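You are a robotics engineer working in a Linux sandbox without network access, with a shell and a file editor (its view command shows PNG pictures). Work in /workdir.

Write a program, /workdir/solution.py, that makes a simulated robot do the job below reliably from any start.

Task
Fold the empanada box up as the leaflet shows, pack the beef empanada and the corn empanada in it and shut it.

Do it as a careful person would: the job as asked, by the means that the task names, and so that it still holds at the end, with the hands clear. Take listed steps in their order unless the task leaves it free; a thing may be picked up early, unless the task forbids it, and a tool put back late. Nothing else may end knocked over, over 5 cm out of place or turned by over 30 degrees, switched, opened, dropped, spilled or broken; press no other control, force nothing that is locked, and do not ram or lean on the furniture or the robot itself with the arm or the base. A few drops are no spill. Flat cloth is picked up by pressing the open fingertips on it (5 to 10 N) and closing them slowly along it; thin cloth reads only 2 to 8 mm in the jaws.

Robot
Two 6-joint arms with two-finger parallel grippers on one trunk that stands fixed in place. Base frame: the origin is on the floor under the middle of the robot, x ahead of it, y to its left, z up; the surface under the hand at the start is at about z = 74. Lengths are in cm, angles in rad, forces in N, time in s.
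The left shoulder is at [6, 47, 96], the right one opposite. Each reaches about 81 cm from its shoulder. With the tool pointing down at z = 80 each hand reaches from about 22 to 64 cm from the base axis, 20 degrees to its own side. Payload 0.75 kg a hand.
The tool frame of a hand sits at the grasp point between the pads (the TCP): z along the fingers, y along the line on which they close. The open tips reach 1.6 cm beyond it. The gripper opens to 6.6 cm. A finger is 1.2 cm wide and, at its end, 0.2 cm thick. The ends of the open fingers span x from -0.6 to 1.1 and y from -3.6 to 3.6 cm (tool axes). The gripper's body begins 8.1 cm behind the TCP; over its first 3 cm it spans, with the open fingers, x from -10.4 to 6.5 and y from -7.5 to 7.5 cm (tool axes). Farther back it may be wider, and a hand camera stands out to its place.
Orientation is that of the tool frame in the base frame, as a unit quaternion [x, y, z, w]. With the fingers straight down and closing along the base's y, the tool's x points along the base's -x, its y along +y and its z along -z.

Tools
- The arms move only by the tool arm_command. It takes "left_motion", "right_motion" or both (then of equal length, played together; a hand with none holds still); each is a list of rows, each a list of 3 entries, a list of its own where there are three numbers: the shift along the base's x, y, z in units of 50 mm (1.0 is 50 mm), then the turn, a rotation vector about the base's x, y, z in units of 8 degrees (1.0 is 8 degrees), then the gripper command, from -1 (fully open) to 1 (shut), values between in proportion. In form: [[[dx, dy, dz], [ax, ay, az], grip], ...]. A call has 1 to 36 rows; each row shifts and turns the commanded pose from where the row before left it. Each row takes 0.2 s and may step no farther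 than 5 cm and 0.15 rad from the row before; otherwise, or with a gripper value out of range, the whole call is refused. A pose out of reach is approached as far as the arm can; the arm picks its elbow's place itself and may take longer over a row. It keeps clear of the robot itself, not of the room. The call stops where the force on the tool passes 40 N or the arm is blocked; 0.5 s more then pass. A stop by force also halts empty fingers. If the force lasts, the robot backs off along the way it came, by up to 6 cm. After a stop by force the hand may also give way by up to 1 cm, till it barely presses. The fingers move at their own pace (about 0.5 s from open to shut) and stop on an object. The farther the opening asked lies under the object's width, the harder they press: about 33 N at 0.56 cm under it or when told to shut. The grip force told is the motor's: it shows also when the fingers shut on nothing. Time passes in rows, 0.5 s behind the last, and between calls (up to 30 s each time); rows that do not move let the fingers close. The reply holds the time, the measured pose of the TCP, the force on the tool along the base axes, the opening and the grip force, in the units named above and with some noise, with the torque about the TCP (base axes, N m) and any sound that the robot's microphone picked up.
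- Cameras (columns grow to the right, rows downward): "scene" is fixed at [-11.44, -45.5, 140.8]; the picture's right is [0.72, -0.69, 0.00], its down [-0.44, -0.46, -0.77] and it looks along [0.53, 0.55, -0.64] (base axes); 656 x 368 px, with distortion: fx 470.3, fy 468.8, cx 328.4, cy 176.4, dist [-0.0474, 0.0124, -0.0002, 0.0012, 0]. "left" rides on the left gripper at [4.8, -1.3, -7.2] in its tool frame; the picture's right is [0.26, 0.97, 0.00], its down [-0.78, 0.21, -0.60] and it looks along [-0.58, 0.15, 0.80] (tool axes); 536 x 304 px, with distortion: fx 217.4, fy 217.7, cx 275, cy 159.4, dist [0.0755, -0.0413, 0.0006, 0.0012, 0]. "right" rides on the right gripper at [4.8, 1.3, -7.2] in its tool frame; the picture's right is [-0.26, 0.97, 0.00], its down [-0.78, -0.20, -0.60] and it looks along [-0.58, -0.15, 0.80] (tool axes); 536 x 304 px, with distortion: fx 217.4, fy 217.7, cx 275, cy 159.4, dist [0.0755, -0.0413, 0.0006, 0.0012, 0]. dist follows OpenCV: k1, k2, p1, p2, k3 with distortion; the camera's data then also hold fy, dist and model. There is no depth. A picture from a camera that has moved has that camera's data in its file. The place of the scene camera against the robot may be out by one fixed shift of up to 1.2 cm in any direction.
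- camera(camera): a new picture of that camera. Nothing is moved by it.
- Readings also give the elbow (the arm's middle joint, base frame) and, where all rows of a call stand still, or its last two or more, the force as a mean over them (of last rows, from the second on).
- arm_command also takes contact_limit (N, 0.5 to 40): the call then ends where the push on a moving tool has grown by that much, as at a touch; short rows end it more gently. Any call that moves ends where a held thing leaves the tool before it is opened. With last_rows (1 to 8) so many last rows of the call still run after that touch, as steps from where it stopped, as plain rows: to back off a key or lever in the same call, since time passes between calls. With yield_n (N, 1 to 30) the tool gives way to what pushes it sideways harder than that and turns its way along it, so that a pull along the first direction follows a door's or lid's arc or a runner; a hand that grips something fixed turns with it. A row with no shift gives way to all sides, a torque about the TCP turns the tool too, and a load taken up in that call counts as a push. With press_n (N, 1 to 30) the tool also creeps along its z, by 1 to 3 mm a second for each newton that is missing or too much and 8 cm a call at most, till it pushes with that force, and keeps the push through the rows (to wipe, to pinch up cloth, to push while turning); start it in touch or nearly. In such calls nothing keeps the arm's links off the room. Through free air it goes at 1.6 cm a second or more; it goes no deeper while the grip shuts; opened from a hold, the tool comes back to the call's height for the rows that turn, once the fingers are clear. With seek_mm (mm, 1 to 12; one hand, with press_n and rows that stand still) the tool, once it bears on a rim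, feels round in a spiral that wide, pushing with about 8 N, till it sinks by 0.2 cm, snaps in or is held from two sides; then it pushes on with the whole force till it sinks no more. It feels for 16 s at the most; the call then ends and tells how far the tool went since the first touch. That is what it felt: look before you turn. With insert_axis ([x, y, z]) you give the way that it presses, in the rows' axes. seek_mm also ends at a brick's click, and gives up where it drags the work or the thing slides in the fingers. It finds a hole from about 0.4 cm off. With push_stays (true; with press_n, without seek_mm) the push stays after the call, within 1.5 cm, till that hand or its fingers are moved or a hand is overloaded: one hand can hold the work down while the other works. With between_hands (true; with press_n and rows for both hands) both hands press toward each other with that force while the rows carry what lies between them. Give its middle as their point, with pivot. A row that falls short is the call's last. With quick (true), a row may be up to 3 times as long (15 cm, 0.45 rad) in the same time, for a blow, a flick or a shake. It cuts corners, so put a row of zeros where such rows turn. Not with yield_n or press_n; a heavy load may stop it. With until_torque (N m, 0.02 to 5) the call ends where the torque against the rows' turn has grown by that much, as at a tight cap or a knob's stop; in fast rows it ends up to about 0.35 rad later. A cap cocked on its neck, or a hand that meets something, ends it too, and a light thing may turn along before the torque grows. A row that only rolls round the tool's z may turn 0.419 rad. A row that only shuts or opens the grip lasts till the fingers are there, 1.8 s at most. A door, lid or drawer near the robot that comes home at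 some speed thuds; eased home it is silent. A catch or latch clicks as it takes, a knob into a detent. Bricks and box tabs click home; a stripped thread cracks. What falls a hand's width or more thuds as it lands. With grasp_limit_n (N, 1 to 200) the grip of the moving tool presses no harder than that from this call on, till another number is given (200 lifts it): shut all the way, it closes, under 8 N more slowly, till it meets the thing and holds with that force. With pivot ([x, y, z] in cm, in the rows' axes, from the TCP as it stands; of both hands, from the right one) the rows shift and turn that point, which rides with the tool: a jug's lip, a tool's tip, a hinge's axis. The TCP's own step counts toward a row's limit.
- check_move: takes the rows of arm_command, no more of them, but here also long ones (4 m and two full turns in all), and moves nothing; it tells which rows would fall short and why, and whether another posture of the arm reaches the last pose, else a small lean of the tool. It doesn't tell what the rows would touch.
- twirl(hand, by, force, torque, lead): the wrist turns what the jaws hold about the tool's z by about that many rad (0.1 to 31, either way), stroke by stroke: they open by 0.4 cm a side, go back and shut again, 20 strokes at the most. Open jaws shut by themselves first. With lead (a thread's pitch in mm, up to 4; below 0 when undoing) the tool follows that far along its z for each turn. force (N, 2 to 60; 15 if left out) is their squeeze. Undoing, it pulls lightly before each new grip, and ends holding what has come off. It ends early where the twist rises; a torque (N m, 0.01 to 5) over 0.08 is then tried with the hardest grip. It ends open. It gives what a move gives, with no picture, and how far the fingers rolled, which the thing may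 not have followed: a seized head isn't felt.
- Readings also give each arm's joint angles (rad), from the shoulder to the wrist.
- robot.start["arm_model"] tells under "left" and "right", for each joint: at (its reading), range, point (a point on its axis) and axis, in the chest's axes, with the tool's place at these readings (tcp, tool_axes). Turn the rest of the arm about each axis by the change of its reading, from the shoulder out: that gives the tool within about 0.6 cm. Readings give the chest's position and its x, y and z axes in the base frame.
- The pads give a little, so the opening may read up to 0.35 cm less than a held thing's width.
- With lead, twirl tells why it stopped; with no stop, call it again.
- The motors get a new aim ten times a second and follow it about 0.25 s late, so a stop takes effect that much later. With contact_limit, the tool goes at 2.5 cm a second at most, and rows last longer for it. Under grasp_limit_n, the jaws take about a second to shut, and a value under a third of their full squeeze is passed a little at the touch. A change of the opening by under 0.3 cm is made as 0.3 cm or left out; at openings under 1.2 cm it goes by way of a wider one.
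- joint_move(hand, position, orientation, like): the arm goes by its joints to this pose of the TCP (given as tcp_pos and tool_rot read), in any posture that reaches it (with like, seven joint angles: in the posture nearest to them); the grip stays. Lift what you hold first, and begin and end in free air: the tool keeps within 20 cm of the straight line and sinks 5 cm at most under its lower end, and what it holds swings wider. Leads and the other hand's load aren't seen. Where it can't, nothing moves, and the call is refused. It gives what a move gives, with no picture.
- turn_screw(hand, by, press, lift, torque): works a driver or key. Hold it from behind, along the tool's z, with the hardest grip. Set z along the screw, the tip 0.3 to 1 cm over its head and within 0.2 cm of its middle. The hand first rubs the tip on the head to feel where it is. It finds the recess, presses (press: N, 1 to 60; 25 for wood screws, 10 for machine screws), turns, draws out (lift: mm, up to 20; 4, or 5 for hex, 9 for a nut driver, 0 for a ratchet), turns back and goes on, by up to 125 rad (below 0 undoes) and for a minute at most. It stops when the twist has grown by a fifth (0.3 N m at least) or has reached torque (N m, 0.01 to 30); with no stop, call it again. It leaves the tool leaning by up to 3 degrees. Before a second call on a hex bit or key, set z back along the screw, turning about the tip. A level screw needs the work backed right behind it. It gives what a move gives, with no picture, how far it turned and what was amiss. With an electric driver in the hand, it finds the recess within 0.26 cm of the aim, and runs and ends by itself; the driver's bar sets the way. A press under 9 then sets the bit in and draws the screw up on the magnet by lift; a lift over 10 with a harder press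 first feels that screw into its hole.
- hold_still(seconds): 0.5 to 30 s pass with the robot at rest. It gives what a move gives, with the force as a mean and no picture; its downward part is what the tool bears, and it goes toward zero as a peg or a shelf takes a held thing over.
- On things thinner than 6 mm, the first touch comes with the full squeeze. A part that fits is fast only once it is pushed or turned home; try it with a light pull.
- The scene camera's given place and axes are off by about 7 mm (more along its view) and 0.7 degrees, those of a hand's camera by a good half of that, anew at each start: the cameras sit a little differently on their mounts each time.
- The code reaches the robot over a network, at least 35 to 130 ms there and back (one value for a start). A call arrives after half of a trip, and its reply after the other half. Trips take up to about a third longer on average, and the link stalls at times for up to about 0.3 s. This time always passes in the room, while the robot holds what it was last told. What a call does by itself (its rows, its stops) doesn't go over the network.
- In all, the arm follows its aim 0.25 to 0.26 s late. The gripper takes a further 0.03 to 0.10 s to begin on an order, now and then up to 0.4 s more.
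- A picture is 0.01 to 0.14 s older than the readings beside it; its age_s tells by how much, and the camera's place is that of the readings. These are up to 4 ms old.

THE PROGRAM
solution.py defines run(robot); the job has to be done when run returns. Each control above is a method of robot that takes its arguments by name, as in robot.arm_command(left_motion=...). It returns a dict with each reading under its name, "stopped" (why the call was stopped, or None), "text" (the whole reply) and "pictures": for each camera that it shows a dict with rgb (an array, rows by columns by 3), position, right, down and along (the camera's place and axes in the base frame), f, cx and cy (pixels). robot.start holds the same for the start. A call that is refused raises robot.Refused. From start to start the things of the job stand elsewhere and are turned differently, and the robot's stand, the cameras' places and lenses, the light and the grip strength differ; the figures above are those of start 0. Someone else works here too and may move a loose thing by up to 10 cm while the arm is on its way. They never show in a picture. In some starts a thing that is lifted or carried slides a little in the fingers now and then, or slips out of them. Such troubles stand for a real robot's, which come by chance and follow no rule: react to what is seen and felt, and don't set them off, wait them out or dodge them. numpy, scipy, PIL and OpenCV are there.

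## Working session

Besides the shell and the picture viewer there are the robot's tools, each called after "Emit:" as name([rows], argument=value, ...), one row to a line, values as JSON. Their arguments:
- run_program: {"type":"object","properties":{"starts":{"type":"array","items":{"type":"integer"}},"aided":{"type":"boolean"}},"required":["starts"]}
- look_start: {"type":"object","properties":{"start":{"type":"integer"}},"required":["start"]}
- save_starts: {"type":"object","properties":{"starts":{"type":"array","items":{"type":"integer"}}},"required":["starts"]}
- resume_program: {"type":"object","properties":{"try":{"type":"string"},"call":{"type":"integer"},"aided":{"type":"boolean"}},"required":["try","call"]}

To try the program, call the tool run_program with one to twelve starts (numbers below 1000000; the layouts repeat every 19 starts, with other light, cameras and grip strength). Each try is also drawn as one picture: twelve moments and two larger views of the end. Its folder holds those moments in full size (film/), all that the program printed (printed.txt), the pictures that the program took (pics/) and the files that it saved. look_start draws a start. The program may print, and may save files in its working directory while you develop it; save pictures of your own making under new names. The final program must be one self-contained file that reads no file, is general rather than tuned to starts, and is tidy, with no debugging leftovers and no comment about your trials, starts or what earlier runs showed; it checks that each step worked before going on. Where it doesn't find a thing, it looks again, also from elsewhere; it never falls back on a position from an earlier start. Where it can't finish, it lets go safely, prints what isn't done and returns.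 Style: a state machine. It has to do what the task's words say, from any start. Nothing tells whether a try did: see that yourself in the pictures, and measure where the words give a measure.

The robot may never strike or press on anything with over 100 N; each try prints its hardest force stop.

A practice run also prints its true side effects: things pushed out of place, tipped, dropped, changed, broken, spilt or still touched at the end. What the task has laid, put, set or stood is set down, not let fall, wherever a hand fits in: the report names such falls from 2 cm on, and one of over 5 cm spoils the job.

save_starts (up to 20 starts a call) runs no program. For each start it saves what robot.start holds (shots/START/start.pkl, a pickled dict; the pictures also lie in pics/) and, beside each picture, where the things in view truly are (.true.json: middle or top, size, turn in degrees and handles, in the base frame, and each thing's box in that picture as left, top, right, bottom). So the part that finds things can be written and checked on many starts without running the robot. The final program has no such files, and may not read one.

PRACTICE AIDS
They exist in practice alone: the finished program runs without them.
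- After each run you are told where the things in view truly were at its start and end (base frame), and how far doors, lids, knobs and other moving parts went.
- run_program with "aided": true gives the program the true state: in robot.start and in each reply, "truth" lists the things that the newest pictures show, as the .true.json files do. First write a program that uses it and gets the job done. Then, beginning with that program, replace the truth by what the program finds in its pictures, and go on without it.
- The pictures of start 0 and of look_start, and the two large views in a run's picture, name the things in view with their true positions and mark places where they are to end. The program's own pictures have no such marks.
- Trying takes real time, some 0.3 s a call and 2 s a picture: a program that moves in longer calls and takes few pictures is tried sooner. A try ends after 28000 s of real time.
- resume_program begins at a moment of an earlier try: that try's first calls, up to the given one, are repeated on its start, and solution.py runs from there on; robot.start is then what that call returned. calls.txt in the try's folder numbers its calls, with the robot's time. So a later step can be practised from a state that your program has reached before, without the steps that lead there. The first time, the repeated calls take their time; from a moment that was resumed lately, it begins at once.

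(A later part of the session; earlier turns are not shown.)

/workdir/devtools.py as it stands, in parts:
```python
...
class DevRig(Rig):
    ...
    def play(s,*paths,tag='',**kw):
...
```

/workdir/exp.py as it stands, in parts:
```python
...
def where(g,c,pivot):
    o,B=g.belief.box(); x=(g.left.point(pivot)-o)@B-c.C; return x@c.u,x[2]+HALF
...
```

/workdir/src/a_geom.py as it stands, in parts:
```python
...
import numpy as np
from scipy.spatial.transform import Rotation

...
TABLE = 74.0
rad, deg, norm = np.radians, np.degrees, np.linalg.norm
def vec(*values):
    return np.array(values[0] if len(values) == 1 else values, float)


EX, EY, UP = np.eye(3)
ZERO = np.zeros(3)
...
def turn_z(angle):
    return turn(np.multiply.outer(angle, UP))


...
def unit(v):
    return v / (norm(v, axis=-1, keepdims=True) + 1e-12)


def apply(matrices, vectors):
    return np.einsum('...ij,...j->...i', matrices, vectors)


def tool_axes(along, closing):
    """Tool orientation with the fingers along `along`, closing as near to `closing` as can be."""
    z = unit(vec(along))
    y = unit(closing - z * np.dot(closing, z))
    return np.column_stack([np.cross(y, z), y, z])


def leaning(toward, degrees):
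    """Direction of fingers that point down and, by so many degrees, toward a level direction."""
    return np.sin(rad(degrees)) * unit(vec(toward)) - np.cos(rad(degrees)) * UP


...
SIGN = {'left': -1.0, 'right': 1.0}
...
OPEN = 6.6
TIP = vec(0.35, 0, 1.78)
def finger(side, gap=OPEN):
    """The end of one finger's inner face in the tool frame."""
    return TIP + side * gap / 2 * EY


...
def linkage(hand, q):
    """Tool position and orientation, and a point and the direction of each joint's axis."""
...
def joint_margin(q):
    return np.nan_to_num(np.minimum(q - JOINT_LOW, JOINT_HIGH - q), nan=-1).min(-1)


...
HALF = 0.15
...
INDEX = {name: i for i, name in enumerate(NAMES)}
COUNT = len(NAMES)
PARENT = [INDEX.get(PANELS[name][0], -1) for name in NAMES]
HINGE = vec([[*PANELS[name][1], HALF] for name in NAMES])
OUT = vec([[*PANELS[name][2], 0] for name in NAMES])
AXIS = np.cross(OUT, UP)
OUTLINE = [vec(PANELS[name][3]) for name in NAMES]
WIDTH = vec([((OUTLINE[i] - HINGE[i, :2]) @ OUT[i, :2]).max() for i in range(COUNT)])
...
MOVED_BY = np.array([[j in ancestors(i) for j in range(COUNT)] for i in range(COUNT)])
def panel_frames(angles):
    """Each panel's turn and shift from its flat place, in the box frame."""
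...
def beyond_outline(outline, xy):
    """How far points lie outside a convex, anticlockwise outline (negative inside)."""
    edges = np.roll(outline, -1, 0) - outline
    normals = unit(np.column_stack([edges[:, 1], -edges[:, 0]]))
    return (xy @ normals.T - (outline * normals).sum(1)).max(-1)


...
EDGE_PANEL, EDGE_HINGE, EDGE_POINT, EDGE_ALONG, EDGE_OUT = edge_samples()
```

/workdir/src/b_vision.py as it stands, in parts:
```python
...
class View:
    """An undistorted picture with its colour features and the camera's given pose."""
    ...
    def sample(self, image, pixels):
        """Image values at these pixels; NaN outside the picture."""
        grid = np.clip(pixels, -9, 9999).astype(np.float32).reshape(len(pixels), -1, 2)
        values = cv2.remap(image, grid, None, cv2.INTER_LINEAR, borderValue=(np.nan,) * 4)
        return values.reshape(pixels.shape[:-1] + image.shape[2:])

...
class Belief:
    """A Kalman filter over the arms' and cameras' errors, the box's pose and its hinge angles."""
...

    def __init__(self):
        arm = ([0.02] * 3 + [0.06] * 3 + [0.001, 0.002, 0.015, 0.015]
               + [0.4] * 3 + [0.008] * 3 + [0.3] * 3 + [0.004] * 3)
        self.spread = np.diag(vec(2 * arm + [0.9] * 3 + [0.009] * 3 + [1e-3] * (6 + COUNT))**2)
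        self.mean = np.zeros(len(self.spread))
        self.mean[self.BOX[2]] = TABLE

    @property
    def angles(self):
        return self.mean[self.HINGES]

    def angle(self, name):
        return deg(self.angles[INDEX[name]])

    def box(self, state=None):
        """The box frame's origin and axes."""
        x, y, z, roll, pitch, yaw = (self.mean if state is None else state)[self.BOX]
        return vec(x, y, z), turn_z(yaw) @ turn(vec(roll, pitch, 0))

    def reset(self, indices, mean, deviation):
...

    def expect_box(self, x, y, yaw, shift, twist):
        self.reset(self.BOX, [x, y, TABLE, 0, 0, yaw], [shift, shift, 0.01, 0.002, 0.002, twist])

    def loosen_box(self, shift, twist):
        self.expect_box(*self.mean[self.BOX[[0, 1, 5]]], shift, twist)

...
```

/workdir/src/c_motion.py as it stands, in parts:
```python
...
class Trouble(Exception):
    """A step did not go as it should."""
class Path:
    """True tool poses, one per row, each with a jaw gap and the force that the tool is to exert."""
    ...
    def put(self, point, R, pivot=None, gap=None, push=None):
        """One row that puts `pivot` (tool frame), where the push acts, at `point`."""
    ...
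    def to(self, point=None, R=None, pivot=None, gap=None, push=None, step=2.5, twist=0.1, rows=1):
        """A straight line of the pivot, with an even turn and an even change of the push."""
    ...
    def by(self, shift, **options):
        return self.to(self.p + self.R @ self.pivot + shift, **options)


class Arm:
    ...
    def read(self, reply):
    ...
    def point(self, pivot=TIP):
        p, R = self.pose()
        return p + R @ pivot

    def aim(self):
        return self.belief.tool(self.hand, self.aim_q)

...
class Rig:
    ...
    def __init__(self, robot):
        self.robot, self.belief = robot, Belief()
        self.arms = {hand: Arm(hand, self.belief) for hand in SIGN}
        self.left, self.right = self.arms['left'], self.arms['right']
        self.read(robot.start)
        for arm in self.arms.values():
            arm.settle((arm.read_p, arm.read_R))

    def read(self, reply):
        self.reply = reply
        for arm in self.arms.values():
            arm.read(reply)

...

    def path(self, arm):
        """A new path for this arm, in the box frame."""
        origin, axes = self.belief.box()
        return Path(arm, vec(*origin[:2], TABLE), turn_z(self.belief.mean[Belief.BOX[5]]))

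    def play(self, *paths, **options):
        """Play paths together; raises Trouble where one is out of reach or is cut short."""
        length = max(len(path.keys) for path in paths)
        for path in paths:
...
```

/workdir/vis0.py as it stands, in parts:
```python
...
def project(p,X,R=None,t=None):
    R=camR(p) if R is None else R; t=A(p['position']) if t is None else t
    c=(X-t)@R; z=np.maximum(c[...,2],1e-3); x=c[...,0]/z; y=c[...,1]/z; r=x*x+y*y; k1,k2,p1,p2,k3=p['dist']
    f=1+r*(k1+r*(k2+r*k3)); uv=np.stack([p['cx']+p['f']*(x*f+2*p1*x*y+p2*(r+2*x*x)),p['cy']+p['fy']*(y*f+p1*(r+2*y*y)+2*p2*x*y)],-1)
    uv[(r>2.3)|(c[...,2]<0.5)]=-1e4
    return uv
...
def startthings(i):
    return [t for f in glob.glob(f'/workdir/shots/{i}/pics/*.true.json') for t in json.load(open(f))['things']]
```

View /workdir/v/a.png

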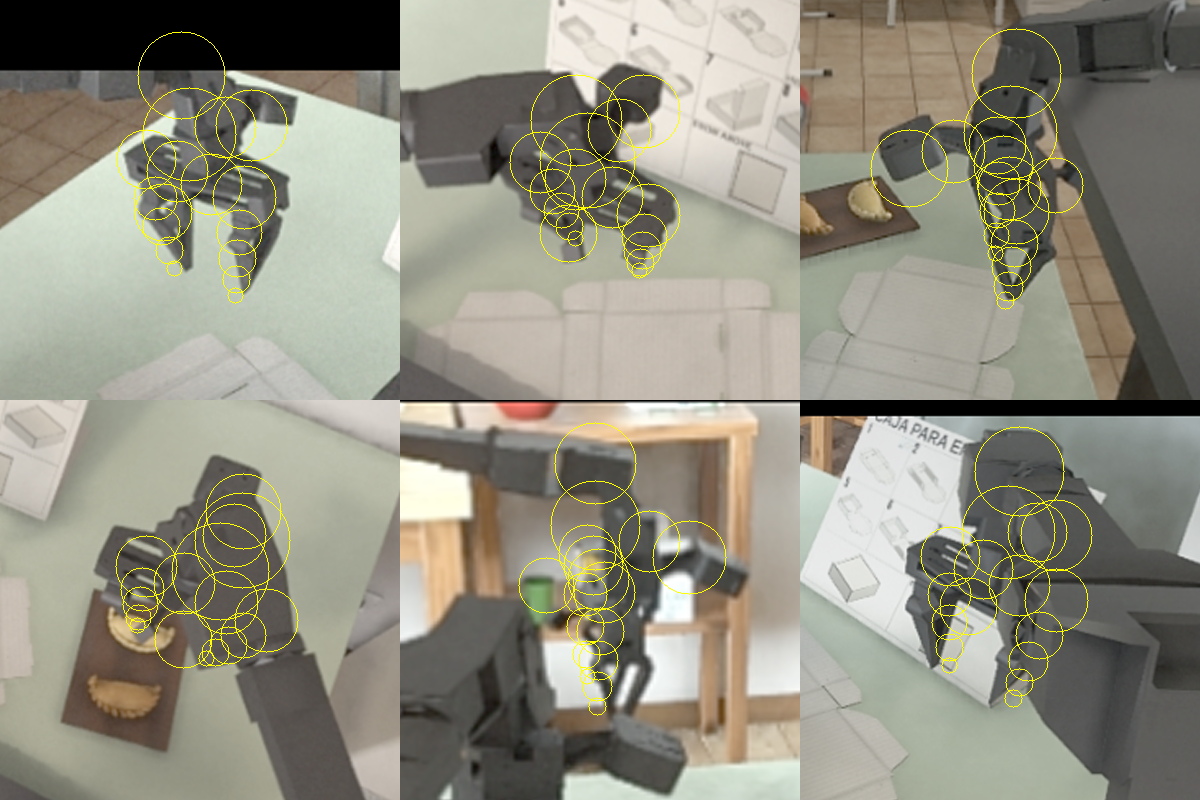

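```bash
cd /workdir && cat > src/d_room.py <<'E'


# ---------------------------------------------------------------- keeping clear

PLATE_FRONT, PLATE_TOP = 18.0, 83.5
BOARD_HALF, BOARD_LOADED = vec(7.5, 10.5), 3.5
LEAFLET_HALF, LEAFLET_DEEP, LEAFLET_HIGH = 21.0, 19.3, 26.5
FINGER_BALLS = vec([0.4, 0.2, 0.7, 0.8], [0.4, 0.5, -1.3, 1.3], [0.4, 0.9, -3.8, 1.7], [0.3, 1.3, -6.5, 2.0])
BODY_BALLS = vec([0, 5.2, -10, 2.6], [0, -5.2, -10, 2.6], [0, 0, -10, 3.0], [-4.5, 0, -13, 2.6], [-8, 0, -12, 3.2],
                 [4.2, 0, -9, 2.4], [0, 0, -14.5, 3.8], [0, 0, -19.5, 3.6])
RADII = np.concatenate([FINGER_BALLS[:, 3].repeat(2), BODY_BALLS[:, 3]])
BODY = slice(2 * len(FINGER_BALLS), None)


def hand_balls(p, R, gap):
    """Centres of balls (RADII) that cover a hand, from the fingertips to the wrist."""
    sides = np.tile([1, -1], len(FINGER_BALLS))
    local = np.concatenate([FINGER_BALLS[:, :3].repeat(2, 0), BODY_BALLS[:, :3]])
    local[:len(sides), 1] *= sides
    spread = np.concatenate([sides, np.zeros(len(BODY_BALLS))])[:, None] * EY / 2
    local = local + spread * np.asarray(gap)[..., None, None]
    return p[..., None, :] + local @ np.swapaxes(R, -1, -2)


def forearm_balls(hand, q):
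    elbow, wrist = linkage(hand, q)[2][2:4]
    return wrist + np.outer([0.2, 0.4, 0.6, 0.8], elbow - wrist)


def apart(a, radii_a, b, radii_b):
    """The gap between each set of balls in `a` and each set in `b`."""
    gaps = [(cdist(a.reshape(-1, 3), balls) - radii_b).min(1).reshape(len(a), -1) - radii_a for balls in b]
    return np.min(gaps, 2).T


def beyond_rectangle(points, pose, half):
    """Level distance of points from a rectangle at pose (x, y, yaw); negative inside."""
    local = np.abs((points[..., :2] - pose[:2]) @ turn_z(pose[2])[:2, :2]) - half
    return norm(np.maximum(local, 0), axis=-1) + np.minimum(local.max(-1), 0)


def card_points(angles):
    """Points on the edges and across the faces of all panels, in the box frame, and their panels."""
    R, t = panel_frames(angles)
    middles = vec([[*outline.mean(0), HALF] for outline in OUTLINE])
    rim, panel = EDGE_POINT[::2], EDGE_PANEL[::2]
    points = np.concatenate([rim, (rim + middles[panel])[::2] / 2, middles])
    panel = np.concatenate([panel, panel[::2], np.arange(COUNT)])
    return apply(R[panel], points) + t[panel], panel


def standing_points(*states):
    """Points of the panels that stand up from the table in any of these states."""
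    points = np.concatenate([card_points(angles)[0] for angles in states])
    return np.concatenate([points[points[:, 2] > 0.9], [[0, 0, -99]]])


class Room:
    """The table top (a convex outline), the serving board and the leaflet's foot (x, y, yaw each)."""

    def __init__(self):
        self.table = self.board = self.leaflet = None

    def clearance(self, points):
        """Distance of points from the robot's plate, the loaded board and the leaning leaflet."""
        x, height = points[..., 0], points[..., 2] - TABLE
        gap = np.hypot(np.maximum(x - PLATE_FRONT, 0), np.maximum(points[..., 2] - PLATE_TOP, 0))
        if self.board is not None:
            gap = np.minimum(gap, np.hypot(np.maximum(beyond_rectangle(points, self.board, BOARD_HALF), 0),
                                           np.maximum(height - BOARD_LOADED, 0)))
        if self.leaflet is not None:
            local = (points[..., :2] - self.leaflet[:2]) @ turn_z(self.leaflet[2])[:2, :2]
            slope = unit(vec(LEAFLET_DEEP, LEAFLET_HIGH))
            face = np.maximum(height * slope[0] - local[..., 0] * slope[1], height - LEAFLET_HIGH)
            gap = np.minimum(gap, np.hypot(np.maximum(face, 0), np.maximum(np.abs(local[..., 1]) - LEAFLET_HALF, 0)))
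        return gap

    def flat_clearance(self, points):
        """Level distance of points on the table from the board and the leaflet."""
        gap = np.full(points.shape[:-1], 99.0)
        if self.board is not None:
            gap = beyond_rectangle(points, self.board, BOARD_HALF)
        if self.leaflet is not None:
            middle = self.leaflet + turn_z(self.leaflet[2]) @ EX * LEAFLET_DEEP / 2
            gap = np.minimum(gap, beyond_rectangle(points, middle, vec(LEAFLET_DEEP / 2, LEAFLET_HALF)))
        return gap

    def inside_table(self, points):
        return -beyond_outline(self.table, points[..., :2])
E
sed -i 's/^from scipy.spatial.transform import Rotation/from scipy.spatial.distance import cdist\nfrom scipy.spatial.transform import Rotation/' src/a_geom.py
cat > src/e_plan.py <<'E'


# ---------------------------------------------------------------- choosing where the hands go
# Scores are 0 at the limit of what can be done and 1 where it is comfortable.

OTHER = {'left': 'right', 'right': 'left'}
HOLD_FORCE = 23.0


def on_table(pose):
    """Origin and axes of a box at pose (x, y, yaw)."""
    return vec(pose[0], pose[1], TABLE), turn_z(pose[2])


class Poses:
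    """Tool poses in the box frame; the last axis runs over the moments of one stroke."""

    def __init__(self, strokes):
        self.p, self.R, self.gap = (vec([[key[k] for key in keys] for keys in strokes]) for k in range(3))
        self.balls = hand_balls(self.p, self.R, self.gap)

    def comfort(self, rig, hand, pose, spare=0.0, among=slice(None)):
        """How well an arm reaches each stroke and keeps clear of the room, with the box at `pose`."""
        origin, axes = on_table(pose)
        q = rig.belief.joints(hand, origin + self.p[among] @ axes.T, axes @ self.R[among], sag=False)
        score = (joint_margin(q).min(-1) - 0.02 - spare) / 0.12
        near = score > 0
        gaps = rig.room.clearance(origin + self.balls[among][near] @ axes.T) - RADII
        score[near] = np.minimum(score[near], (gaps.min((1, 2)) - 0.5) / 2.5)
        return score


def holds_on(panels, standing):
    """Ways to press both open fingertips on these flat panels, clear of the standing ones."""
    outlines = [OUTLINE[INDEX[name]] for name in panels]
    spots = vec([(x, y, 2 * HALF) for x in np.arange(-9.9, 10, 3.3) for y in np.arange(-15.3, 26, 2.9)])
    holds = []
    for heading in rad(np.arange(0, 360, 30)):
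        toward = turn_z(heading) @ EX
        across = np.cross(toward, UP)
        rim = spots[:, None, :2] + vec([a * 4.2 * across + b * 0.9 * toward for a in (1, -1) for b in (1, -1)])[:, :2]
        inside = (np.min([beyond_outline(outline, rim) for outline in outlines], 0) < 0).all(1)
        for lean in (-18, 5, 22, 36, 47):
            R = tool_axes(leaning(toward, lean), -across)
            pivot = TIP + 0.5 * np.sign(lean) * EX
            holds += [(spot, R, pivot, lean) for spot in spots[inside]]
    balls = Poses([[(spot - R @ pivot, R, OPEN)] for spot, R, pivot, _ in holds]).balls[:, 0]
    free = (cKDTree(standing).query(balls)[0] - RADII).min(1) > 0.7
    return [hold for hold, ok in zip(holds, free) if ok]


class Job:
    """A step done by one hand while the other presses the box on the table.

    A subclass gives `ways` to do it, their `keys` (tool poses) and `load` (the twist on the holding hand).
    """

    def prepare(self, panels, standing):
        self.holds = holds_on(panels, standing)
        self.work = Poses([self.keys(way) for way in self.ways])
        self.hold = Poses([[(spot - R @ pivot, R, OPEN)] for spot, R, pivot, _ in self.holds])
        gaps = apart(self.hold.balls[:, 0], RADII, self.work.balls.reshape(len(self.ways), -1, 3),
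                     np.tile(RADII, self.work.p.shape[1])).T
        spots = vec([hold[0] for hold in self.holds])
        twist = vec([self.load(way, spots) for way in self.ways])
        self.together = np.minimum((gaps - 1.0) / 3.0, (125 - twist) / 70)
        self.liking = (vec([self.like(way) for way in self.ways])[:, None] - twist / 500
                       - vec([abs(hold[3]) for hold in self.holds]) / 400)

    def like(self, way):
        return 0.0

    def stance(self, rig, pose, least=0.0):
        """The best (score, working hand, way, hold) with the box at `pose`; None if all score under `least`."""
        best = None
        for hand in SIGN:
            work = self.work.comfort(rig, hand, pose)
            ways = np.flatnonzero(work > least)
            holds = np.flatnonzero((self.together[ways] > least).any(0))
            if len(holds) == 0:
                continue
            hold = self.hold.comfort(rig, OTHER[hand], pose, 0.06, holds)
            score = np.minimum(np.minimum(work[ways, None], hold), self.together[np.ix_(ways, holds)])
            liked = np.where(score > least, np.minimum(score, 1) + self.liking[np.ix_(ways, holds)], -np.inf)
            i, j = np.unravel_index(liked.argmax(), liked.shape)
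            if score[i, j] > least and (best is None or liked[i, j] > best[0]):
                best = (liked[i, j], min(score[i, j], 1), hand, self.ways[ways[i]], self.holds[holds[j]])
        return best and best[1:]
E
sed -i 's/^from scipy.spatial.distance import cdist/from scipy.spatial import cKDTree\nfrom scipy.spatial.distance import cdist/' src/a_geom.py
cat > src/f_steps.py <<'E'


# ---------------------------------------------------------------- folding

TRAY_FLAT = ('floor', 'front', 'top', 'inner', 'back')


def with_angle(angles, name, degrees):
    return np.where(np.arange(COUNT) == INDEX[name], rad(degrees), angles)


def lying_flat(angles, names):
    """Those of these panels that lie on the table."""
    return [name for name in names if np.abs(angles[MOVED_BY[INDEX[name]]]).sum() < rad(6)]


class EdgeLift(Job):
    """Carries a flat panel's edge up on a leaning fingertip."""

    LEAN, PUSH, CARRY = 25, 9.0, 40

    def __init__(self, name, width, places):
        i = INDEX[name]
        self.name, self.width, self.hinge, self.out, self.axis = name, width, HINGE[i], OUT[i], AXIS[i]
        self.ways = [(place, skew, side) for place in places for skew in (0, -30, 30) for side in (1, -1)]

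    def like(self, way):
        return -abs(way[1]) / 150

    def load(self, way, spots):
        return self.PUSH * np.abs((spots - self.hinge) @ self.axis - way[0])

    def tool(self, way):
        """The tool's axes, and the leading corner of its lower fingertip."""
        _, skew, side = way
        out = turn_z(rad(skew)) @ self.out
        R = tool_axes(leaning(-out, self.LEAN), side * out)
        return R, finger(side) - 0.5 * EX * np.sign(np.round(R[:, 0] @ self.out, 3))

    def at(self, way, out, height):
        return self.hinge + way[0] * self.axis + out * self.out + (height - HALF) * UP

    def along(self, degrees):
        return np.cos(rad(degrees)) * self.out + np.sin(rad(degrees)) * UP

    def on(self, way, degrees, radius, under=0.0):
        return self.hinge + way[0] * self.axis + radius * self.along(degrees) - under * self.along(degrees + 90)

    def hover(self, way):
        R, pivot = self.tool(way)
        return self.at(way, self.width + 0.7, 4.0), R, pivot, OPEN

    def lift_edge(self, rig, arm, holder, way):
        """Touch down outside the edge, press on it and carry it up far enough to leave a lasting bend."""
        landing = self.at(way, self.width + 0.7, 0)
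        rig.play(rig.path(arm).to(landing + 0.7 * UP).to(landing, push=-5 * UP, step=0.25).to(rows=1))
        level = rig.on_box(arm.point(arm.pivot))[2] * UP
        rig.play(rig.path(arm).to(landing + level, push=-1.0 * UP, rows=2)
                 .to(self.at(way, self.width, 0) + level, push=-self.PUSH * self.out - 1.0 * UP, rows=6),
                 rig.path(holder).to(rows=3).to(push=self.PUSH / 2 * self.out - HOLD_FORCE * UP, rows=5))
        path = rig.path(arm)
        for degrees in np.linspace(0, self.CARRY, 7)[1:]:
            path.put(self.on(way, degrees, self.width, HALF) + level, path.R,
                     push=-self.PUSH * self.along(degrees) + 2.5 * self.along(degrees + 90))
        rig.play(path)
        rig.play(rig.path(arm).to(self.on(way, self.CARRY / 2, self.width + 0.5), push=ZERO, rows=4)
                 .to(self.at(way, self.width + 0.8, 0.4), step=1.0),
                 rig.path(holder).to(push=-HOLD_FORCE * UP, rows=4))


class Fold(EdgeLift):
    """Folds a side, a wing or the flap right over, so that it springs back to upright."""

    def __init__(self, name, angles):
        super().__init__(name, WIDTH[INDEX[name]], (-2.3, 0, 2.3) if 'wing' in name else (-4.5, 0, 4.5))
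        if 'side' in name:
            panels = lying_flat(angles, TRAY_FLAT + ('lid', 'side+', 'side-'))
        else:
            panels = lying_flat(angles, ('lid', 'wing+', 'wing-', 'flap'))
        self.prepare([other for other in panels if other != name],
                     standing_points(*(with_angle(angles, name, a) for a in (30, 90, 130, 165))))

    def keys(self, way):
        R, pivot = self.tool(way)
        points = (self.at(way, self.width + 0.8, 0), self.on(way, 70, self.width + 2),
                  self.on(way, 176, self.width - 1, 0.3))
        return [(point - R @ pivot, R, OPEN) for point in points]

    def perform(self, rig, arm, holder, way):
        if rig.belief.angle(self.name) < 9:
            self.lift_edge(rig, arm, holder, way)
        radius = self.width - 1.1

        def sweep(path, angles):
            for degrees in angles:
                path.put(self.on(way, degrees, radius, 0.2), path.R,
                         push=(2 + 7 * (degrees / 176)**2) * self.along(degrees + 90))
            return path

        path = rig.path(arm).to(self.at(way, self.width + 0.8, 0.4), step=1.0).to(self.at(way, radius + 0.4, 0.5), rows=3)
        rig.play(sweep(path, np.linspace(18, 130, 11)))
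        rig.play(sweep(rig.path(arm), np.linspace(138, 176, 5)).to(push=-15 * UP, rows=2).to(rows=8))
        path = sweep(rig.path(arm), np.linspace(170, 110, 5))
        rig.play(path.to(self.on(way, 75, radius + 0.5, 0.3), push=ZERO, rows=3).by(4 * UP))


class Ear(Job):
    """Swings an ear of a standing side round with one finger and pinches it flat against that side."""

    HEIGHT = 2.5

    def __init__(self, name, angles):
        i = INDEX[name]
        self.name, self.radius = name, WIDTH[i] - 1.9
        self.ahead, self.outward = OUT[i], np.sign(HINGE[i, 0]) * EX
        self.hinge = vec(HINGE[PARENT[i], 0], HINGE[i, 1], self.HEIGHT)
        self.ways = [(lean, side) for lean in (0, -18, 18, -33, 33) for side in (1, -1)]
        self.prepare(lying_flat(angles, TRAY_FLAT + ('lid',)),
                     standing_points(*(with_angle(angles, name, a) for a in (0, 45, 90, 135))))

    def like(self, way):
        return -abs(way[0]) / 120

    def load(self, way, spots):
        return 3.5 * norm(spots - self.hinge, axis=1)

    def tool(self, way):
        lean, side = way
        return tool_axes(leaning(EY, lean), side * self.outward), finger(-side)

    def along(self, degrees):
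        return np.cos(rad(degrees)) * self.ahead - np.sin(rad(degrees)) * self.outward

    def on(self, way, degrees, spare=0.0):
        """Where the inner fingertip is when it touches the ear's outer face at this angle."""
        facing = self.along(degrees - 90)
        reach = 0.65 * max(facing @ self.outward, 0) + 0.95 * abs(facing[1])
        return (self.hinge + self.radius * self.along(degrees) + (HALF + reach + spare) * facing
                + 0.95 * np.tan(rad(way[0])) * EY)

    def hover(self, way):
        return (self.on(way, 0, 1.5) + 5 * UP, *self.tool(way), OPEN)

    def keys(self, way):
        R, pivot = self.tool(way)
        points = (self.on(way, 0, 1.5), self.on(way, 70), self.on(way, 140) - 1.5 * self.ahead + 3 * UP)
        return [(point - R @ pivot, R, OPEN) for point in points]

    def perform(self, rig, arm, holder, way):
        def sweep(path, angles):
            for degrees in angles:
                path.put(self.on(way, degrees), path.R, push=(0.5 + degrees / 70) * self.along(degrees + 90))
            return path

        rig.play(sweep(rig.path(arm).to(self.on(way, 0, 1.5), step=1.5), np.linspace(0, 138, 13)))
        middle = self.on(way, 180) * [0, 1, 1] + self.hinge[0] * EX - HALF * self.outward + 0.6 * self.ahead
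        path = rig.path(arm).to(middle + 0.7 * self.ahead, pivot=TIP, push=ZERO, rows=2)
        rig.play(path.to(middle, gap=0, rows=3).to(rows=9), grasp_limit_n=20)
        path = rig.path(arm).to(gap=OPEN, rows=4)
        path.pivot = self.tool(way)[1]
        rig.play(sweep(path, (135, 120, 105)).to(self.on(way, 80), push=ZERO, rows=2).by(4 * UP), grasp_limit_n=200)


class FrontRoll(EdgeLift):
    """Raises the front wall, curls the inner wall over the ears and pinches it home."""

    PUSH, CARRY = 6.0, 35

    def __init__(self, angles):
        super().__init__('front', 9.52, (0,))
        self.ways = [way for way in self.ways if way[1] == 0]
        self.prepare(lying_flat(angles, ('floor', 'back', 'lid')), standing_points(with_angle(angles, 'front', 90)))

    def curl(self, way, front, rest, radius):
        """The point of the inner wall's outer face at `radius`, with `rest` shared by the two upper creases."""
        return (self.on(way, front, 4.5) + 0.7 * self.along(front + rest / 2)
                + radius * self.along(front + rest) - HALF * self.along(front + rest + 90))

    def keys(self, way):
        R, pivot = self.tool(way)
        upright = tool_axes(-UP, way[2] * self.out)
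        return [(self.at(way, self.width + 1, 0) - R @ pivot, R, OPEN),
                (self.at(way, self.width + 1, 0) - R @ TIP, R, 0),
                (self.curl(way, 85, 60, 3) - R @ finger(-way[2], 5), R, 5),
                (self.at(way, -0.4, 2) - upright @ TIP, upright, 3)]

    def perform(self, rig, arm, holder, way):
        side = way[2]
        if rig.belief.angle('front') < 6:
            self.lift_edge(rig, arm, holder, way)
        R = self.tool(way)[0]
        path = rig.path(arm).to(self.at(way, self.width + 1, 0.5), R, TIP, 0, rows=4)
        path.to(self.at(way, self.width - 1, 0.6), rows=3)
        for front, rest in zip(np.linspace(15, 75, 8), np.linspace(0, 30, 8)):
            path.put(self.curl(way, front, rest, 3.1), R, push=2 * self.along(front + rest + 90))
        rig.play(path)
        path = rig.path(arm)
        for front, rest, gap in ((80, 38, 1), (84, 46, 2), (86, 55, 3), (86, 65, 4), (86, 75, 5), (85, 88, 5), (84, 100, 5)):
            path.to(self.curl(way, front, rest, 3.0), R, finger(-side, gap), gap, 3 * self.along(front + rest + 90), rows=2)
        rig.play(path)
        outer = self.at(way, HALF, 2.4)
        for rests in ((100, 110, 120), (130, 140, 150)):
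            path = rig.path(arm)
            for rest in rests:
                span = self.curl(way, 90, rest, 3.0) - outer
                gap, lean = norm(span), max(0, deg(np.arcsin(unit(span)[2])))
                path.to(outer + span / 2, tool_axes(leaning(-self.out, lean), side * self.out), TIP, gap, -3 * UP, rows=2)
            rig.play(path)
        rig.play(rig.path(arm).to(self.at(way, -0.35, 1.8), gap=0, push=-3 * UP, rows=3).to(rows=6), grasp_limit_n=25)
        rig.play(rig.path(arm).to(gap=3.0, push=ZERO, rows=3).by(6 * UP), grasp_limit_n=200)
E
python3 - <<'E'
import re
s=open('/workdir/src/c_motion.py').read()
s=s.replace("""        self.robot, self.belief = robot, Belief()
""","""        self.robot, self.belief, self.room = robot, Belief(), Room()
""")
s=s.replace('''    def path(self, arm):
        """A new path for this arm, in the box frame."""
        origin, axes = self.belief.box()
        return Path(arm, vec(*origin[:2], TABLE), turn_z(self.belief.mean[Belief.BOX[5]]))
''','''    def path(self, arm):
        """A new path for this arm, in the box frame."""
        return Path(arm, *on_table(self.belief.pose))

    def on_box(self, point):
        origin, axes = on_table(self.belief.pose)
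        return (point - origin) @ axes
''')
s+='''
    def leeway(self, arm, joints, gap):
        """The least gap between a hand at these joint angles and the table, the box, the room or the other arm."""
        other = self.arms[OTHER[arm.hand]]
        balls = vec([hand_balls(*self.belief.tool(arm.hand, q), gap) for q in joints])
        gaps = np.minimum(self.room.clearance(balls), balls[..., 2] - TABLE)
        if self.belief.has_box:
            gaps = np.minimum(gaps, cKDTree(standing_points(self.belief.angles)).query(self.on_box(balls))[0])
        balls = np.concatenate([balls, [forearm_balls(arm.hand, q) for q in joints]], 1)
        others = np.concatenate([hand_balls(*other.pose(), other.gap), forearm_balls(other.hand, other.q)])
        radii = np.concatenate([RADII, [3.3] * 4])
        return min((gaps - RADII).min(), apart(balls, radii, others[None], radii).min())

    def travel(self, arm, p, R, gap=OPEN, pivot=TIP):
        """Through free air to a tool pose in the base frame, by the lowest way that keeps clear."""
        (p0, R0), best = arm.aim(), None
        for rise, drop in ((0, 0), (3, 3), (0, 8), (8, 0), (8, 8), (14, 14), (20, 20)):
            level = max(p0[2] + rise, p[2] + drop)
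            stops = vec([arm.aim_q, self.belief.joints(arm.hand, vec(*p0[:2], level if rise else p0[2]), R0),
                         self.belief.joints(arm.hand, vec(*p[:2], level if drop else p[2]), R),
                         self.belief.joints(arm.hand, p, R)])
            if joint_margin(stops[1:]).min() < -0.03:
                continue
            joints = np.concatenate([np.linspace(a, b, 2 + int(np.abs((b - a) * [18, 18, 14, 9, 9, 8]).max()))[1:]
                                     for a, b in zip(stops, stops[1:]) if np.abs(b - a).max() > 0.02 or b is stops[-1]]
                                    + [stops[-1:]])
            leeway = min(self.leeway(arm, joints, max(gap, arm.gap)), 2.5)
            if best is None or leeway > best[0] + 0.3:
                best = leeway, joints
            if leeway >= 2.2:
                break
        if best is None or best[0] < 0:
            raise Trouble(f'no free way for the {arm.hand} hand')
        path = Path(arm)
        for q in best[1]:
            there, axes = self.belief.tool(arm.hand, q)
            path.put(there + axes @ pivot, axes, pivot, gap, ZERO)
        self.play(path)

    def approach(self, arm, point, R, pivot, gap):
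        """Travel till `pivot` is at a point of the box frame."""
        origin, axes = on_table(self.belief.pose)
        self.travel(arm, origin + axes @ (point - R @ pivot), axes @ R, gap, pivot)
'''
s=s.replace(" or b is stops[-1]]\n                                    + [stops[-1:]])","]\n                                    + [stops[-1:]])")
open('/workdir/src/c_motion.py','w').write(s)
s=open('/workdir/src/b_vision.py').read()
s=s.replace('''    def angle(self, name):''','''    @property
    def pose(self):
        return self.mean[self.BOX[[0, 1, 5]]]

    def angle(self, name):''')
s=s.replace("        self.mean[self.BOX[2]] = TABLE\n","        self.mean[self.BOX[2]] = TABLE\n        self.has_box = False\n")
s=s.replace("    def expect_box(self, x, y, yaw, shift, twist):\n","    def expect_box(self, x, y, yaw, shift, twist):\n        self.has_box = True\n")
s=s.replace("self.expect_box(*self.mean[self.BOX[[0, 1, 5]]], shift, twist)","self.expect_box(*self.pose, shift, twist)")
open('/workdir/src/b_vision.py','w').write(s)
E
cat > t10.py <<'E'
from devtools import *
import time
class G: pass
g=G(); g.belief=Belief(); g.room=Room(); g.room.board=vec(38,-25,rad(90)); g.room.leaflet=vec(58,15,0)
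a=np.zeros(COUNT)
def show(job):
    t=time.time()
    for yaw in(0,180):
      print(job.name,'yaw',yaw,len(job.holds))
      for x in range(46,27,-4):
        r=[job.stance(g,vec(x,y,rad(yaw))) for y in range(36,-1,-4)]
        print(x,' '.join('  . ' if s is None else f'{s[1][0]}{s[0]:.1f}' for s in r))
    print('t',time.time()-t)
t=time.time()
for n in('side-','side+'): j=Fold(n,a); print(time.time()-t); show(j); a=with_angle(a,n,90)
for n in('front ear-','front ear+','back ear-','back ear+'): show(Ear(n,a)); a=with_angle(a,n,90)
show(FrontRoll(a))
for n in('front','top','inner'): a=with_angle(a,n,90)
for n in('wing-','wing+','flap'): show(Fold(n,a)); a=with_angle(a,n,90)
E
python3 t10.py | paste - - - - - - - - - - - - - - | head -0; python3 t10.py > /tmp/o.txt; python3 - <<'E'
L=[l.rstrip() for l in open('/tmp/o.txt')]
i=0
while i<len(L):
    if 'yaw 0' in L[i]:
        for a,b in zip(L[i:i+6],L[i+6:i+12]): print(a.ljust(54),'|',b)
        i+=12
    else: print(L[i][:8]); i+=1
E
```

```text
0.249577
side- yaw 0 1740                                       | side- yaw 180 1740
46   .    .    .  l0.4 l0.4 l0.4 l0.8 l0.8 r0.9 r0.9   | 46   .    .    .    .    .    .    .    .    .    .
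42   .    .  l0.2 l0.3 l0.3 l0.6 r0.6 r0.6 r0.6 l0.6   | 42   .    .  l0.0 l0.0 l0.0   .    .    .    .    .
38   .    .    .    .    .    .    .    .    .    .    | 38   .  l0.2 l0.6 l0.7 l0.8 l0.9 l0.7   .    .    .
34   .    .    .    .    .    .    .    .    .    .    | 34 l0.1 l0.2 l0.6 l0.9 l0.9 l0.9 l0.9 l0.8 l0.2   .
30   .    .    .    .    .    .    .    .    .    .    | 30 l0.2 l0.2 l0.6 l0.6 l0.6 l0.8 l0.8 l0.6 l0.6 r0.4
t 0.0952
0.509168
side+ yaw 0 1012                                       | side+ yaw 180 1012
46   .    .    .    .    .    .    .    .    .    .    | 46   .    .  l0.1 l0.2 l0.3 l0.6 l0.6 l0.6 l0.5 r0.5
42   .    .  l0.0 l0.0   .    .    .    .    .    .    | 42   .    .  l0.2 l0.5 l0.5 l0.6 l0.6 l0.6 l0.6 r0.6
38   .    .  l0.4 l0.4 l0.5 l0.6 l0.4   .    .    .    | 38   .    .    .    .    .    .    .    .    .    .
34   .  l0.4 l0.4 l0.7 l0.8 l0.6 l0.7 l0.7 l0.2   .    | 34   .    .    .    .    .    .    .    .    .    .
30   .  l0.4 l0.5 l0.8 l0.8 l0.8 l0.7 l0.7 l0.6 l0.4   | 30   .    .    .    .    .    .    .    .    .    .
t 0.0686
front ear- yaw 0 1231                                  | front ear- yaw 180 1231
46   .    .    .  l0.4 l1.0 l1.0 l0.9 r1.0 r1.0 r1.0   | 46   .  l0.2 l0.4   .    .    .    .    .    .    .
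42   .    .  l0.3 l1.0 l1.0 l1.0 l0.9 r1.0 r1.0 r1.0   | 42 l0.2 l0.3 l0.5   .    .    .    .    .    .    .
38   .    .    .    .    .    .    .    .    .    .    | 38 l0.2 l0.4 l0.6 l0.7 l0.8 l1.0 l1.0 l1.0 l1.0 l1.0
34   .    .    .    .    .    .    .    .    .    .    | 34 l0.3 l0.5 l0.7 l0.8 l0.9 l1.0 l1.0 l1.0 l1.0 l1.0
30   .    .    .    .    .    .    .    .    .    .    | 30 l0.4 l0.5 l0.7 l0.8 l0.9 l1.0 l1.0 l1.0 l1.0 l1.0
t 0.1283
front ear+ yaw 0 1196                                  | front ear+ yaw 180 1196
46   .    .    .    .    .    .    .    .    .  r0.0   | 46   .  l0.3 l0.4 l0.6 l0.7 l0.8 l0.9 l0.9 l1.0 l1.0
42   .    .    .    .    .    .    .    .  r0.1 r1.0   | 42 l0.2 l0.4 l0.6 l0.7 l0.8 l0.9 l0.9 l1.0 l1.0 l1.0
38   .    .  l0.9 l1.0 l1.0 l0.9 l0.8 r1.0 r1.0 r1.0   | 38   .    .    .    .    .    .    .    .    .    .
34   .  l0.5 l1.0 l1.0 l1.0 l1.0 l1.0 r1.0 r1.0 r1.0   | 34   .    .    .    .    .    .    .    .    .    .
30   .  l0.6 l1.0 l1.0 l1.0 l1.0 r0.9 r1.0 r1.0 r1.0   | 30   .    .    .    .    .    .    .    .    .    .
t 0.1088
back ear- yaw 0 1068                                   | back ear- yaw 180 1068
46   .    .    .  l0.4 l0.8 l0.9 l0.9 l0.9 l0.9 l0.9   | 46   .    .    .    .    .    .    .    .    .    .
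42   .    .  l0.3 l0.8 l0.8 l0.9 l0.9 l0.9 l0.9 l1.0   | 42   .    .    .    .    .    .    .    .    .  r0.9
38   .    .    .    .    .    .    .    .    .    .    | 38 l0.8 l0.9 l1.0 l1.0 l1.0 l1.0 l0.9 r1.0 r1.0 r1.0
34   .    .    .    .    .    .    .    .    .    .    | 34 l0.9 l1.0 l1.0 l1.0 l1.0 l1.0 l1.0 r1.0 r1.0 r1.0
30   .    .    .    .    .    .    .    .    .    .    | 30 l1.0 l1.0 l1.0 l1.0 l1.0 l1.0 l1.0 l1.0 r1.0 r1.0
t 0.0900
back ear+ yaw 0 1055                                   | back ear+ yaw 180 1055
46   .    .    .    .    .    .    .    .    .    .    | 46   .  l0.8 l1.0 l1.0 l1.0 l1.0 l1.0 l1.0 r1.0 r0.9
42   .    .  l0.3   .    .    .    .    .    .    .    | 42 l0.7 l1.0 l1.0 l1.0 l1.0 l1.0 l1.0 l1.0 r1.0 r1.0
38   .    .  l0.5 l0.7 l0.8 l0.9 l1.0 l1.0 l1.0 l1.0   | 38   .    .    .    .    .    .    .    .    .    .
34   .  l0.5 l0.6 l0.8 l0.9 l1.0 l1.0 l1.0 l1.0 l1.0   | 34   .    .    .    .    .    .    .    .    .    .
30   .  l0.6 l0.7 l0.8 l0.9 l1.0 l0.9 l1.0 l1.0 l1.0   | 30   .    .    .    .    .    .    .    .    .    .
t 0.0972
front yaw 0 931                                        | front yaw 180 931
46   .    .    .    .    .    .    .    .    .    .    | 46   .  l0.9 l1.0 l1.0 l1.0 l1.0 l1.0 l1.0 l1.0 l1.0
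42   .    .    .    .    .    .    .    .    .    .    | 42 l0.7 l1.0 l1.0 l1.0 l1.0 l1.0 l1.0 l1.0 l1.0 l1.0
38   .    .    .    .    .    .    .  r0.7   .    .    | 38 l1.0 l1.0 l1.0 l1.0 l1.0 l1.0 l1.0 l1.0 l1.0 l1.0
34   .    .    .    .    .    .  r0.6 r0.7   .    .    | 34 l1.0 l1.0 l1.0 l1.0 l1.0 l1.0 l1.0 l1.0 l1.0 l1.0
30   .    .    .    .    .    .  r0.9 r0.7   .    .    | 30 l1.0 l1.0 l1.0 l1.0 l1.0 l1.0 l1.0 l1.0 l1.0 l1.0
t 0.1086
wing- yaw 0 514                                        | wing- yaw 180 514
46   .    .    .    .    .    .    .    .    .    .    | 46   .    .    .    .    .    .    .    .    .    .
42   .    .    .    .    .    .    .    .    .    .    | 42   .    .    .    .    .    .    .    .    .    .
38   .    .    .    .    .    .    .    .    .    .    | 38 l1.0 l0.5   .    .    .    .    .  r0.2 r0.3   .
34   .    .    .    .    .    .    .    .    .    .    | 34 l0.9 l0.9 l0.9   .    .  r0.1 r0.7 r0.8 r0.5   .
30   .    .    .    .    .    .    .    .    .    .    | 30 l0.8 l0.9 l0.9 l0.9 r0.3 r0.5 r0.6 r0.6 r0.2   .
t 0.0522
wing+ yaw 0 223                                        | wing+ yaw 180 223
46   .    .    .    .    .    .    .    .    .    .    | 46   .  l0.2 l0.9 l0.9 l0.4 l0.4 r0.6 r0.1   .    .
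42   .    .    .    .    .    .    .    .    .    .    | 42 l0.1 l0.9 l0.9 l0.9 l0.4 l0.6 r0.6 r0.3   .    .
38   .    .    .    .    .    .    .    .    .    .    | 38   .    .    .    .    .    .    .    .    .    .
34   .    .    .    .    .    .    .    .    .  l0.4   | 34   .    .    .    .    .    .    .    .    .    .
30   .    .    .    .    .    .    .    .    .  l0.6   | 30   .    .    .    .    .    .    .    .    .    .
t 0.0615
flap yaw 0 122                                         | flap yaw 180 122
46   .    .    .    .    .    .    .    .    .    .    | 46   .    .  r1.0 r1.0 r0.8 r0.3 r0.0 r0.0   .    .
42   .    .    .    .    .    .    .    .    .    .    | 42   .  r1.0 r1.0 r1.0 r0.6   .    .    .    .    .
38   .    .    .    .    .    .    .    .    .    .    | 38 r0.2 r1.0 r1.0 r1.0 r0.6   .    .    .    .    .
34   .    .    .    .    .    .    .    .    .  l0.4   | 34 r1.0 r0.9 r1.0 r1.0 r0.6   .    .    .    .    .
30   .    .    .    .    .    .    .    .    .  l1.0   | 30 r0.9 r1.0 r1.0 r1.0 r0.6 r0.1 r0.1 r0.1 r0.1 r0.1
t 0.0629
```

```bash
cd /workdir
cat > t11.py <<'E'
from devtools import *
import vis0
for i in range(19):
    st=pickle.load(open(f'shots/{i}/start.pkl','rb')); T={t['name']:t for t in vis0.startthings(i)}; out=[]
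    for cam in('scene','right'):
        v=View(st['pictures'][cam]); g=(v.pink<v.split)&(v.light>v.dark)&(v.brown<0.45)
        o=f'{cam[0]} tab {np.median(v.pink[g]):.2f} {np.median(v.light[g]):.1f} {np.median(v.brown[g]):.2f} dk{v.dark:.1f}'
        if cam=='scene':
          for n in('empanada box','beef empanada','corn empanada','serving board'):
            if n not in T: continue
            c=vec(T[n]['centre']); P=c+vec([[a,b,0] for a in(-.5,0,.5) for b in(-.5,0,.5)])
            if n=='serving board': P=c+vec([[a,b,0.4] for a in(-9,-8,0,8,9) for b in(-6.5,6.5)])@turn_z(rad(T[n]['yaw']+90)).T
            f=np.nanmedian(v.sample(v.features,v.project(P,v.R,v.t)[0]),0); o+=f' |{n[-3:] if "box" in n else n[:4]} {f[0]:.2f} {f[1]:.1f} {f[2]:.2f}'
        out.append(o)
    print(i,*out)
print(T['serving board'],T['beef empanada'])
E
python3 t11.py 2>&1 | grep -v Warn
```

```text
0 s tab -0.12 4.8 0.09 dk4.0 |box -0.03 4.9 0.10 |beef -0.04 4.4 1.04 |corn -0.11 4.7 0.83 |serv 0.06 3.7 0.37 r tab -0.12 4.9 0.11 dk4.2
1 s tab -0.10 5.0 0.07 dk4.2 |box -0.01 4.9 0.08 |beef -0.03 4.7 0.85 |corn -0.09 4.9 0.68 r tab -0.10 5.1 0.08 dk4.3
2 s tab -0.09 4.8 0.17 dk4.1 |box 0.01 5.0 0.20 |beef 0.01 4.1 1.01 |corn -0.05 4.8 0.70 r tab -0.09 4.9 0.14 dk4.1
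3 s tab -0.13 5.0 -0.02 dk4.3 |box -0.05 5.0 -0.03 |beef -0.09 4.8 0.81 |corn -0.13 4.9 0.74 r tab -0.11 5.0 0.17 dk4.2
4 s tab -0.11 5.0 0.20 dk4.2 |box -0.02 4.9 0.24 |beef -0.04 4.8 1.07 |corn -0.10 4.8 0.90 |serv 0.03 3.9 0.36 r tab -0.12 4.7 0.24 dk4.0
5 s tab -0.11 4.7 0.21 dk4.0 |box -0.01 4.8 0.25 |beef -0.03 4.2 1.09 |corn -0.05 3.9 0.61 |serv 0.02 3.5 0.23 r tab -0.08 4.6 0.36 dk3.9
6 s tab -0.11 4.9 0.16 dk4.2 |box -0.02 5.1 0.21 |beef -0.01 4.6 1.10 |corn -0.11 4.9 0.87 |serv 0.02 3.8 0.44 r tab -0.11 4.8 0.18 dk4.0
7 s tab -0.13 5.0 0.03 dk4.3 |box -0.02 4.9 0.16 |beef -0.03 3.9 0.86 |corn -0.09 4.2 0.57 |serv -0.10 4.3 0.23 r tab -0.11 4.9 0.17 dk4.2
8 s tab -0.09 5.0 0.16 dk4.2 |box 0.01 5.2 0.17 |beef -0.01 4.7 0.95 |corn -0.06 4.7 0.80 |serv 0.10 3.9 0.52 r tab -0.10 4.9 0.21 dk4.1
9 s tab -0.10 4.9 -0.01 dk4.1 |box -0.01 4.9 0.02 |beef -0.00 4.6 0.74 |corn -0.08 4.8 0.55 |serv -0.03 4.2 0.09 r tab -0.10 5.0 0.06 dk4.3
10 s tab -0.13 4.6 0.09 dk4.0 |box -0.04 4.7 0.07 |beef -0.04 4.0 0.89 |corn -0.09 4.5 0.65 r tab -0.11 4.9 0.21 dk4.0
11 s tab -0.08 4.9 0.09 dk4.1 |box 0.01 4.9 0.23 |beef 0.05 4.1 0.60 |corn -0.06 4.7 0.78 |serv 0.02 3.6 0.42 r tab -0.10 4.9 0.09 dk4.1
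12 s tab -0.09 5.1 0.17 dk4.3 |box -0.00 5.1 0.21 |beef -0.02 4.2 1.05 |corn -0.09 4.6 0.86 |serv 0.06 4.0 0.52 r tab -0.09 5.0 0.24 dk4.2
13 s tab -0.11 4.9 0.16 dk4.3 |box -0.02 4.9 0.28 |beef -0.03 4.3 1.09 |corn -0.08 4.4 0.93 |serv 0.00 3.6 0.63 r tab -0.11 4.8 0.29 dk4.2
14 s tab -0.09 5.2 0.12 dk4.3 |box 0.00 5.2 0.16 |beef -0.02 4.8 0.92 |corn 0.00 4.5 0.09 |serv 0.01 4.4 0.29 r tab -0.11 4.8 0.13 dk4.2
15 s tab -0.11 5.3 0.10 dk4.3 |box -0.02 5.1 0.16 |beef -0.01 4.9 0.91 |corn -0.06 4.9 0.71 |serv -0.08 4.8 0.21 r tab -0.09 5.0 0.27 dk4.3
16 s tab -0.11 5.0 0.11 dk4.2 |box -0.02 5.1 0.11 |beef -0.00 4.4 0.83 |corn -0.09 4.9 0.67 |serv -0.07 4.5 0.21 r tab -0.11 5.1 0.12 dk4.3
17 s tab -0.13 4.7 0.16 dk4.1 |box -0.04 4.8 0.09 |beef -0.04 4.2 0.99 |corn -0.10 4.5 0.75 r tab -0.12 4.8 0.21 dk4.1
18 s tab -0.11 5.1 0.05 dk4.3 |box -0.01 5.1 0.10 |beef -0.01 4.1 0.60 |corn -0.07 5.1 0.58 |serv -0.04 4.0 0.31 r tab -0.09 4.8 0.08 dk4.1
{'name': 'serving board', 'centre': [37.4, -28.5, 74.4], 'size': [15.0, 21.0, 0.8], 'yaw': 71.0, 'tilt': 0, 'foot_top_z': [74.0, 74.8], 'box': [-10, -51, 201, 118]} {'name': 'beef empanada', 'centre': [32.7, -26.9, 76.1], 'size': [9.4, 4.4, 2.5], 'yaw': 78.0, 'tilt': 0, 'foot_top_z': [74.8, 77.3], 'box': [-6, -23, 201, 117]}
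```

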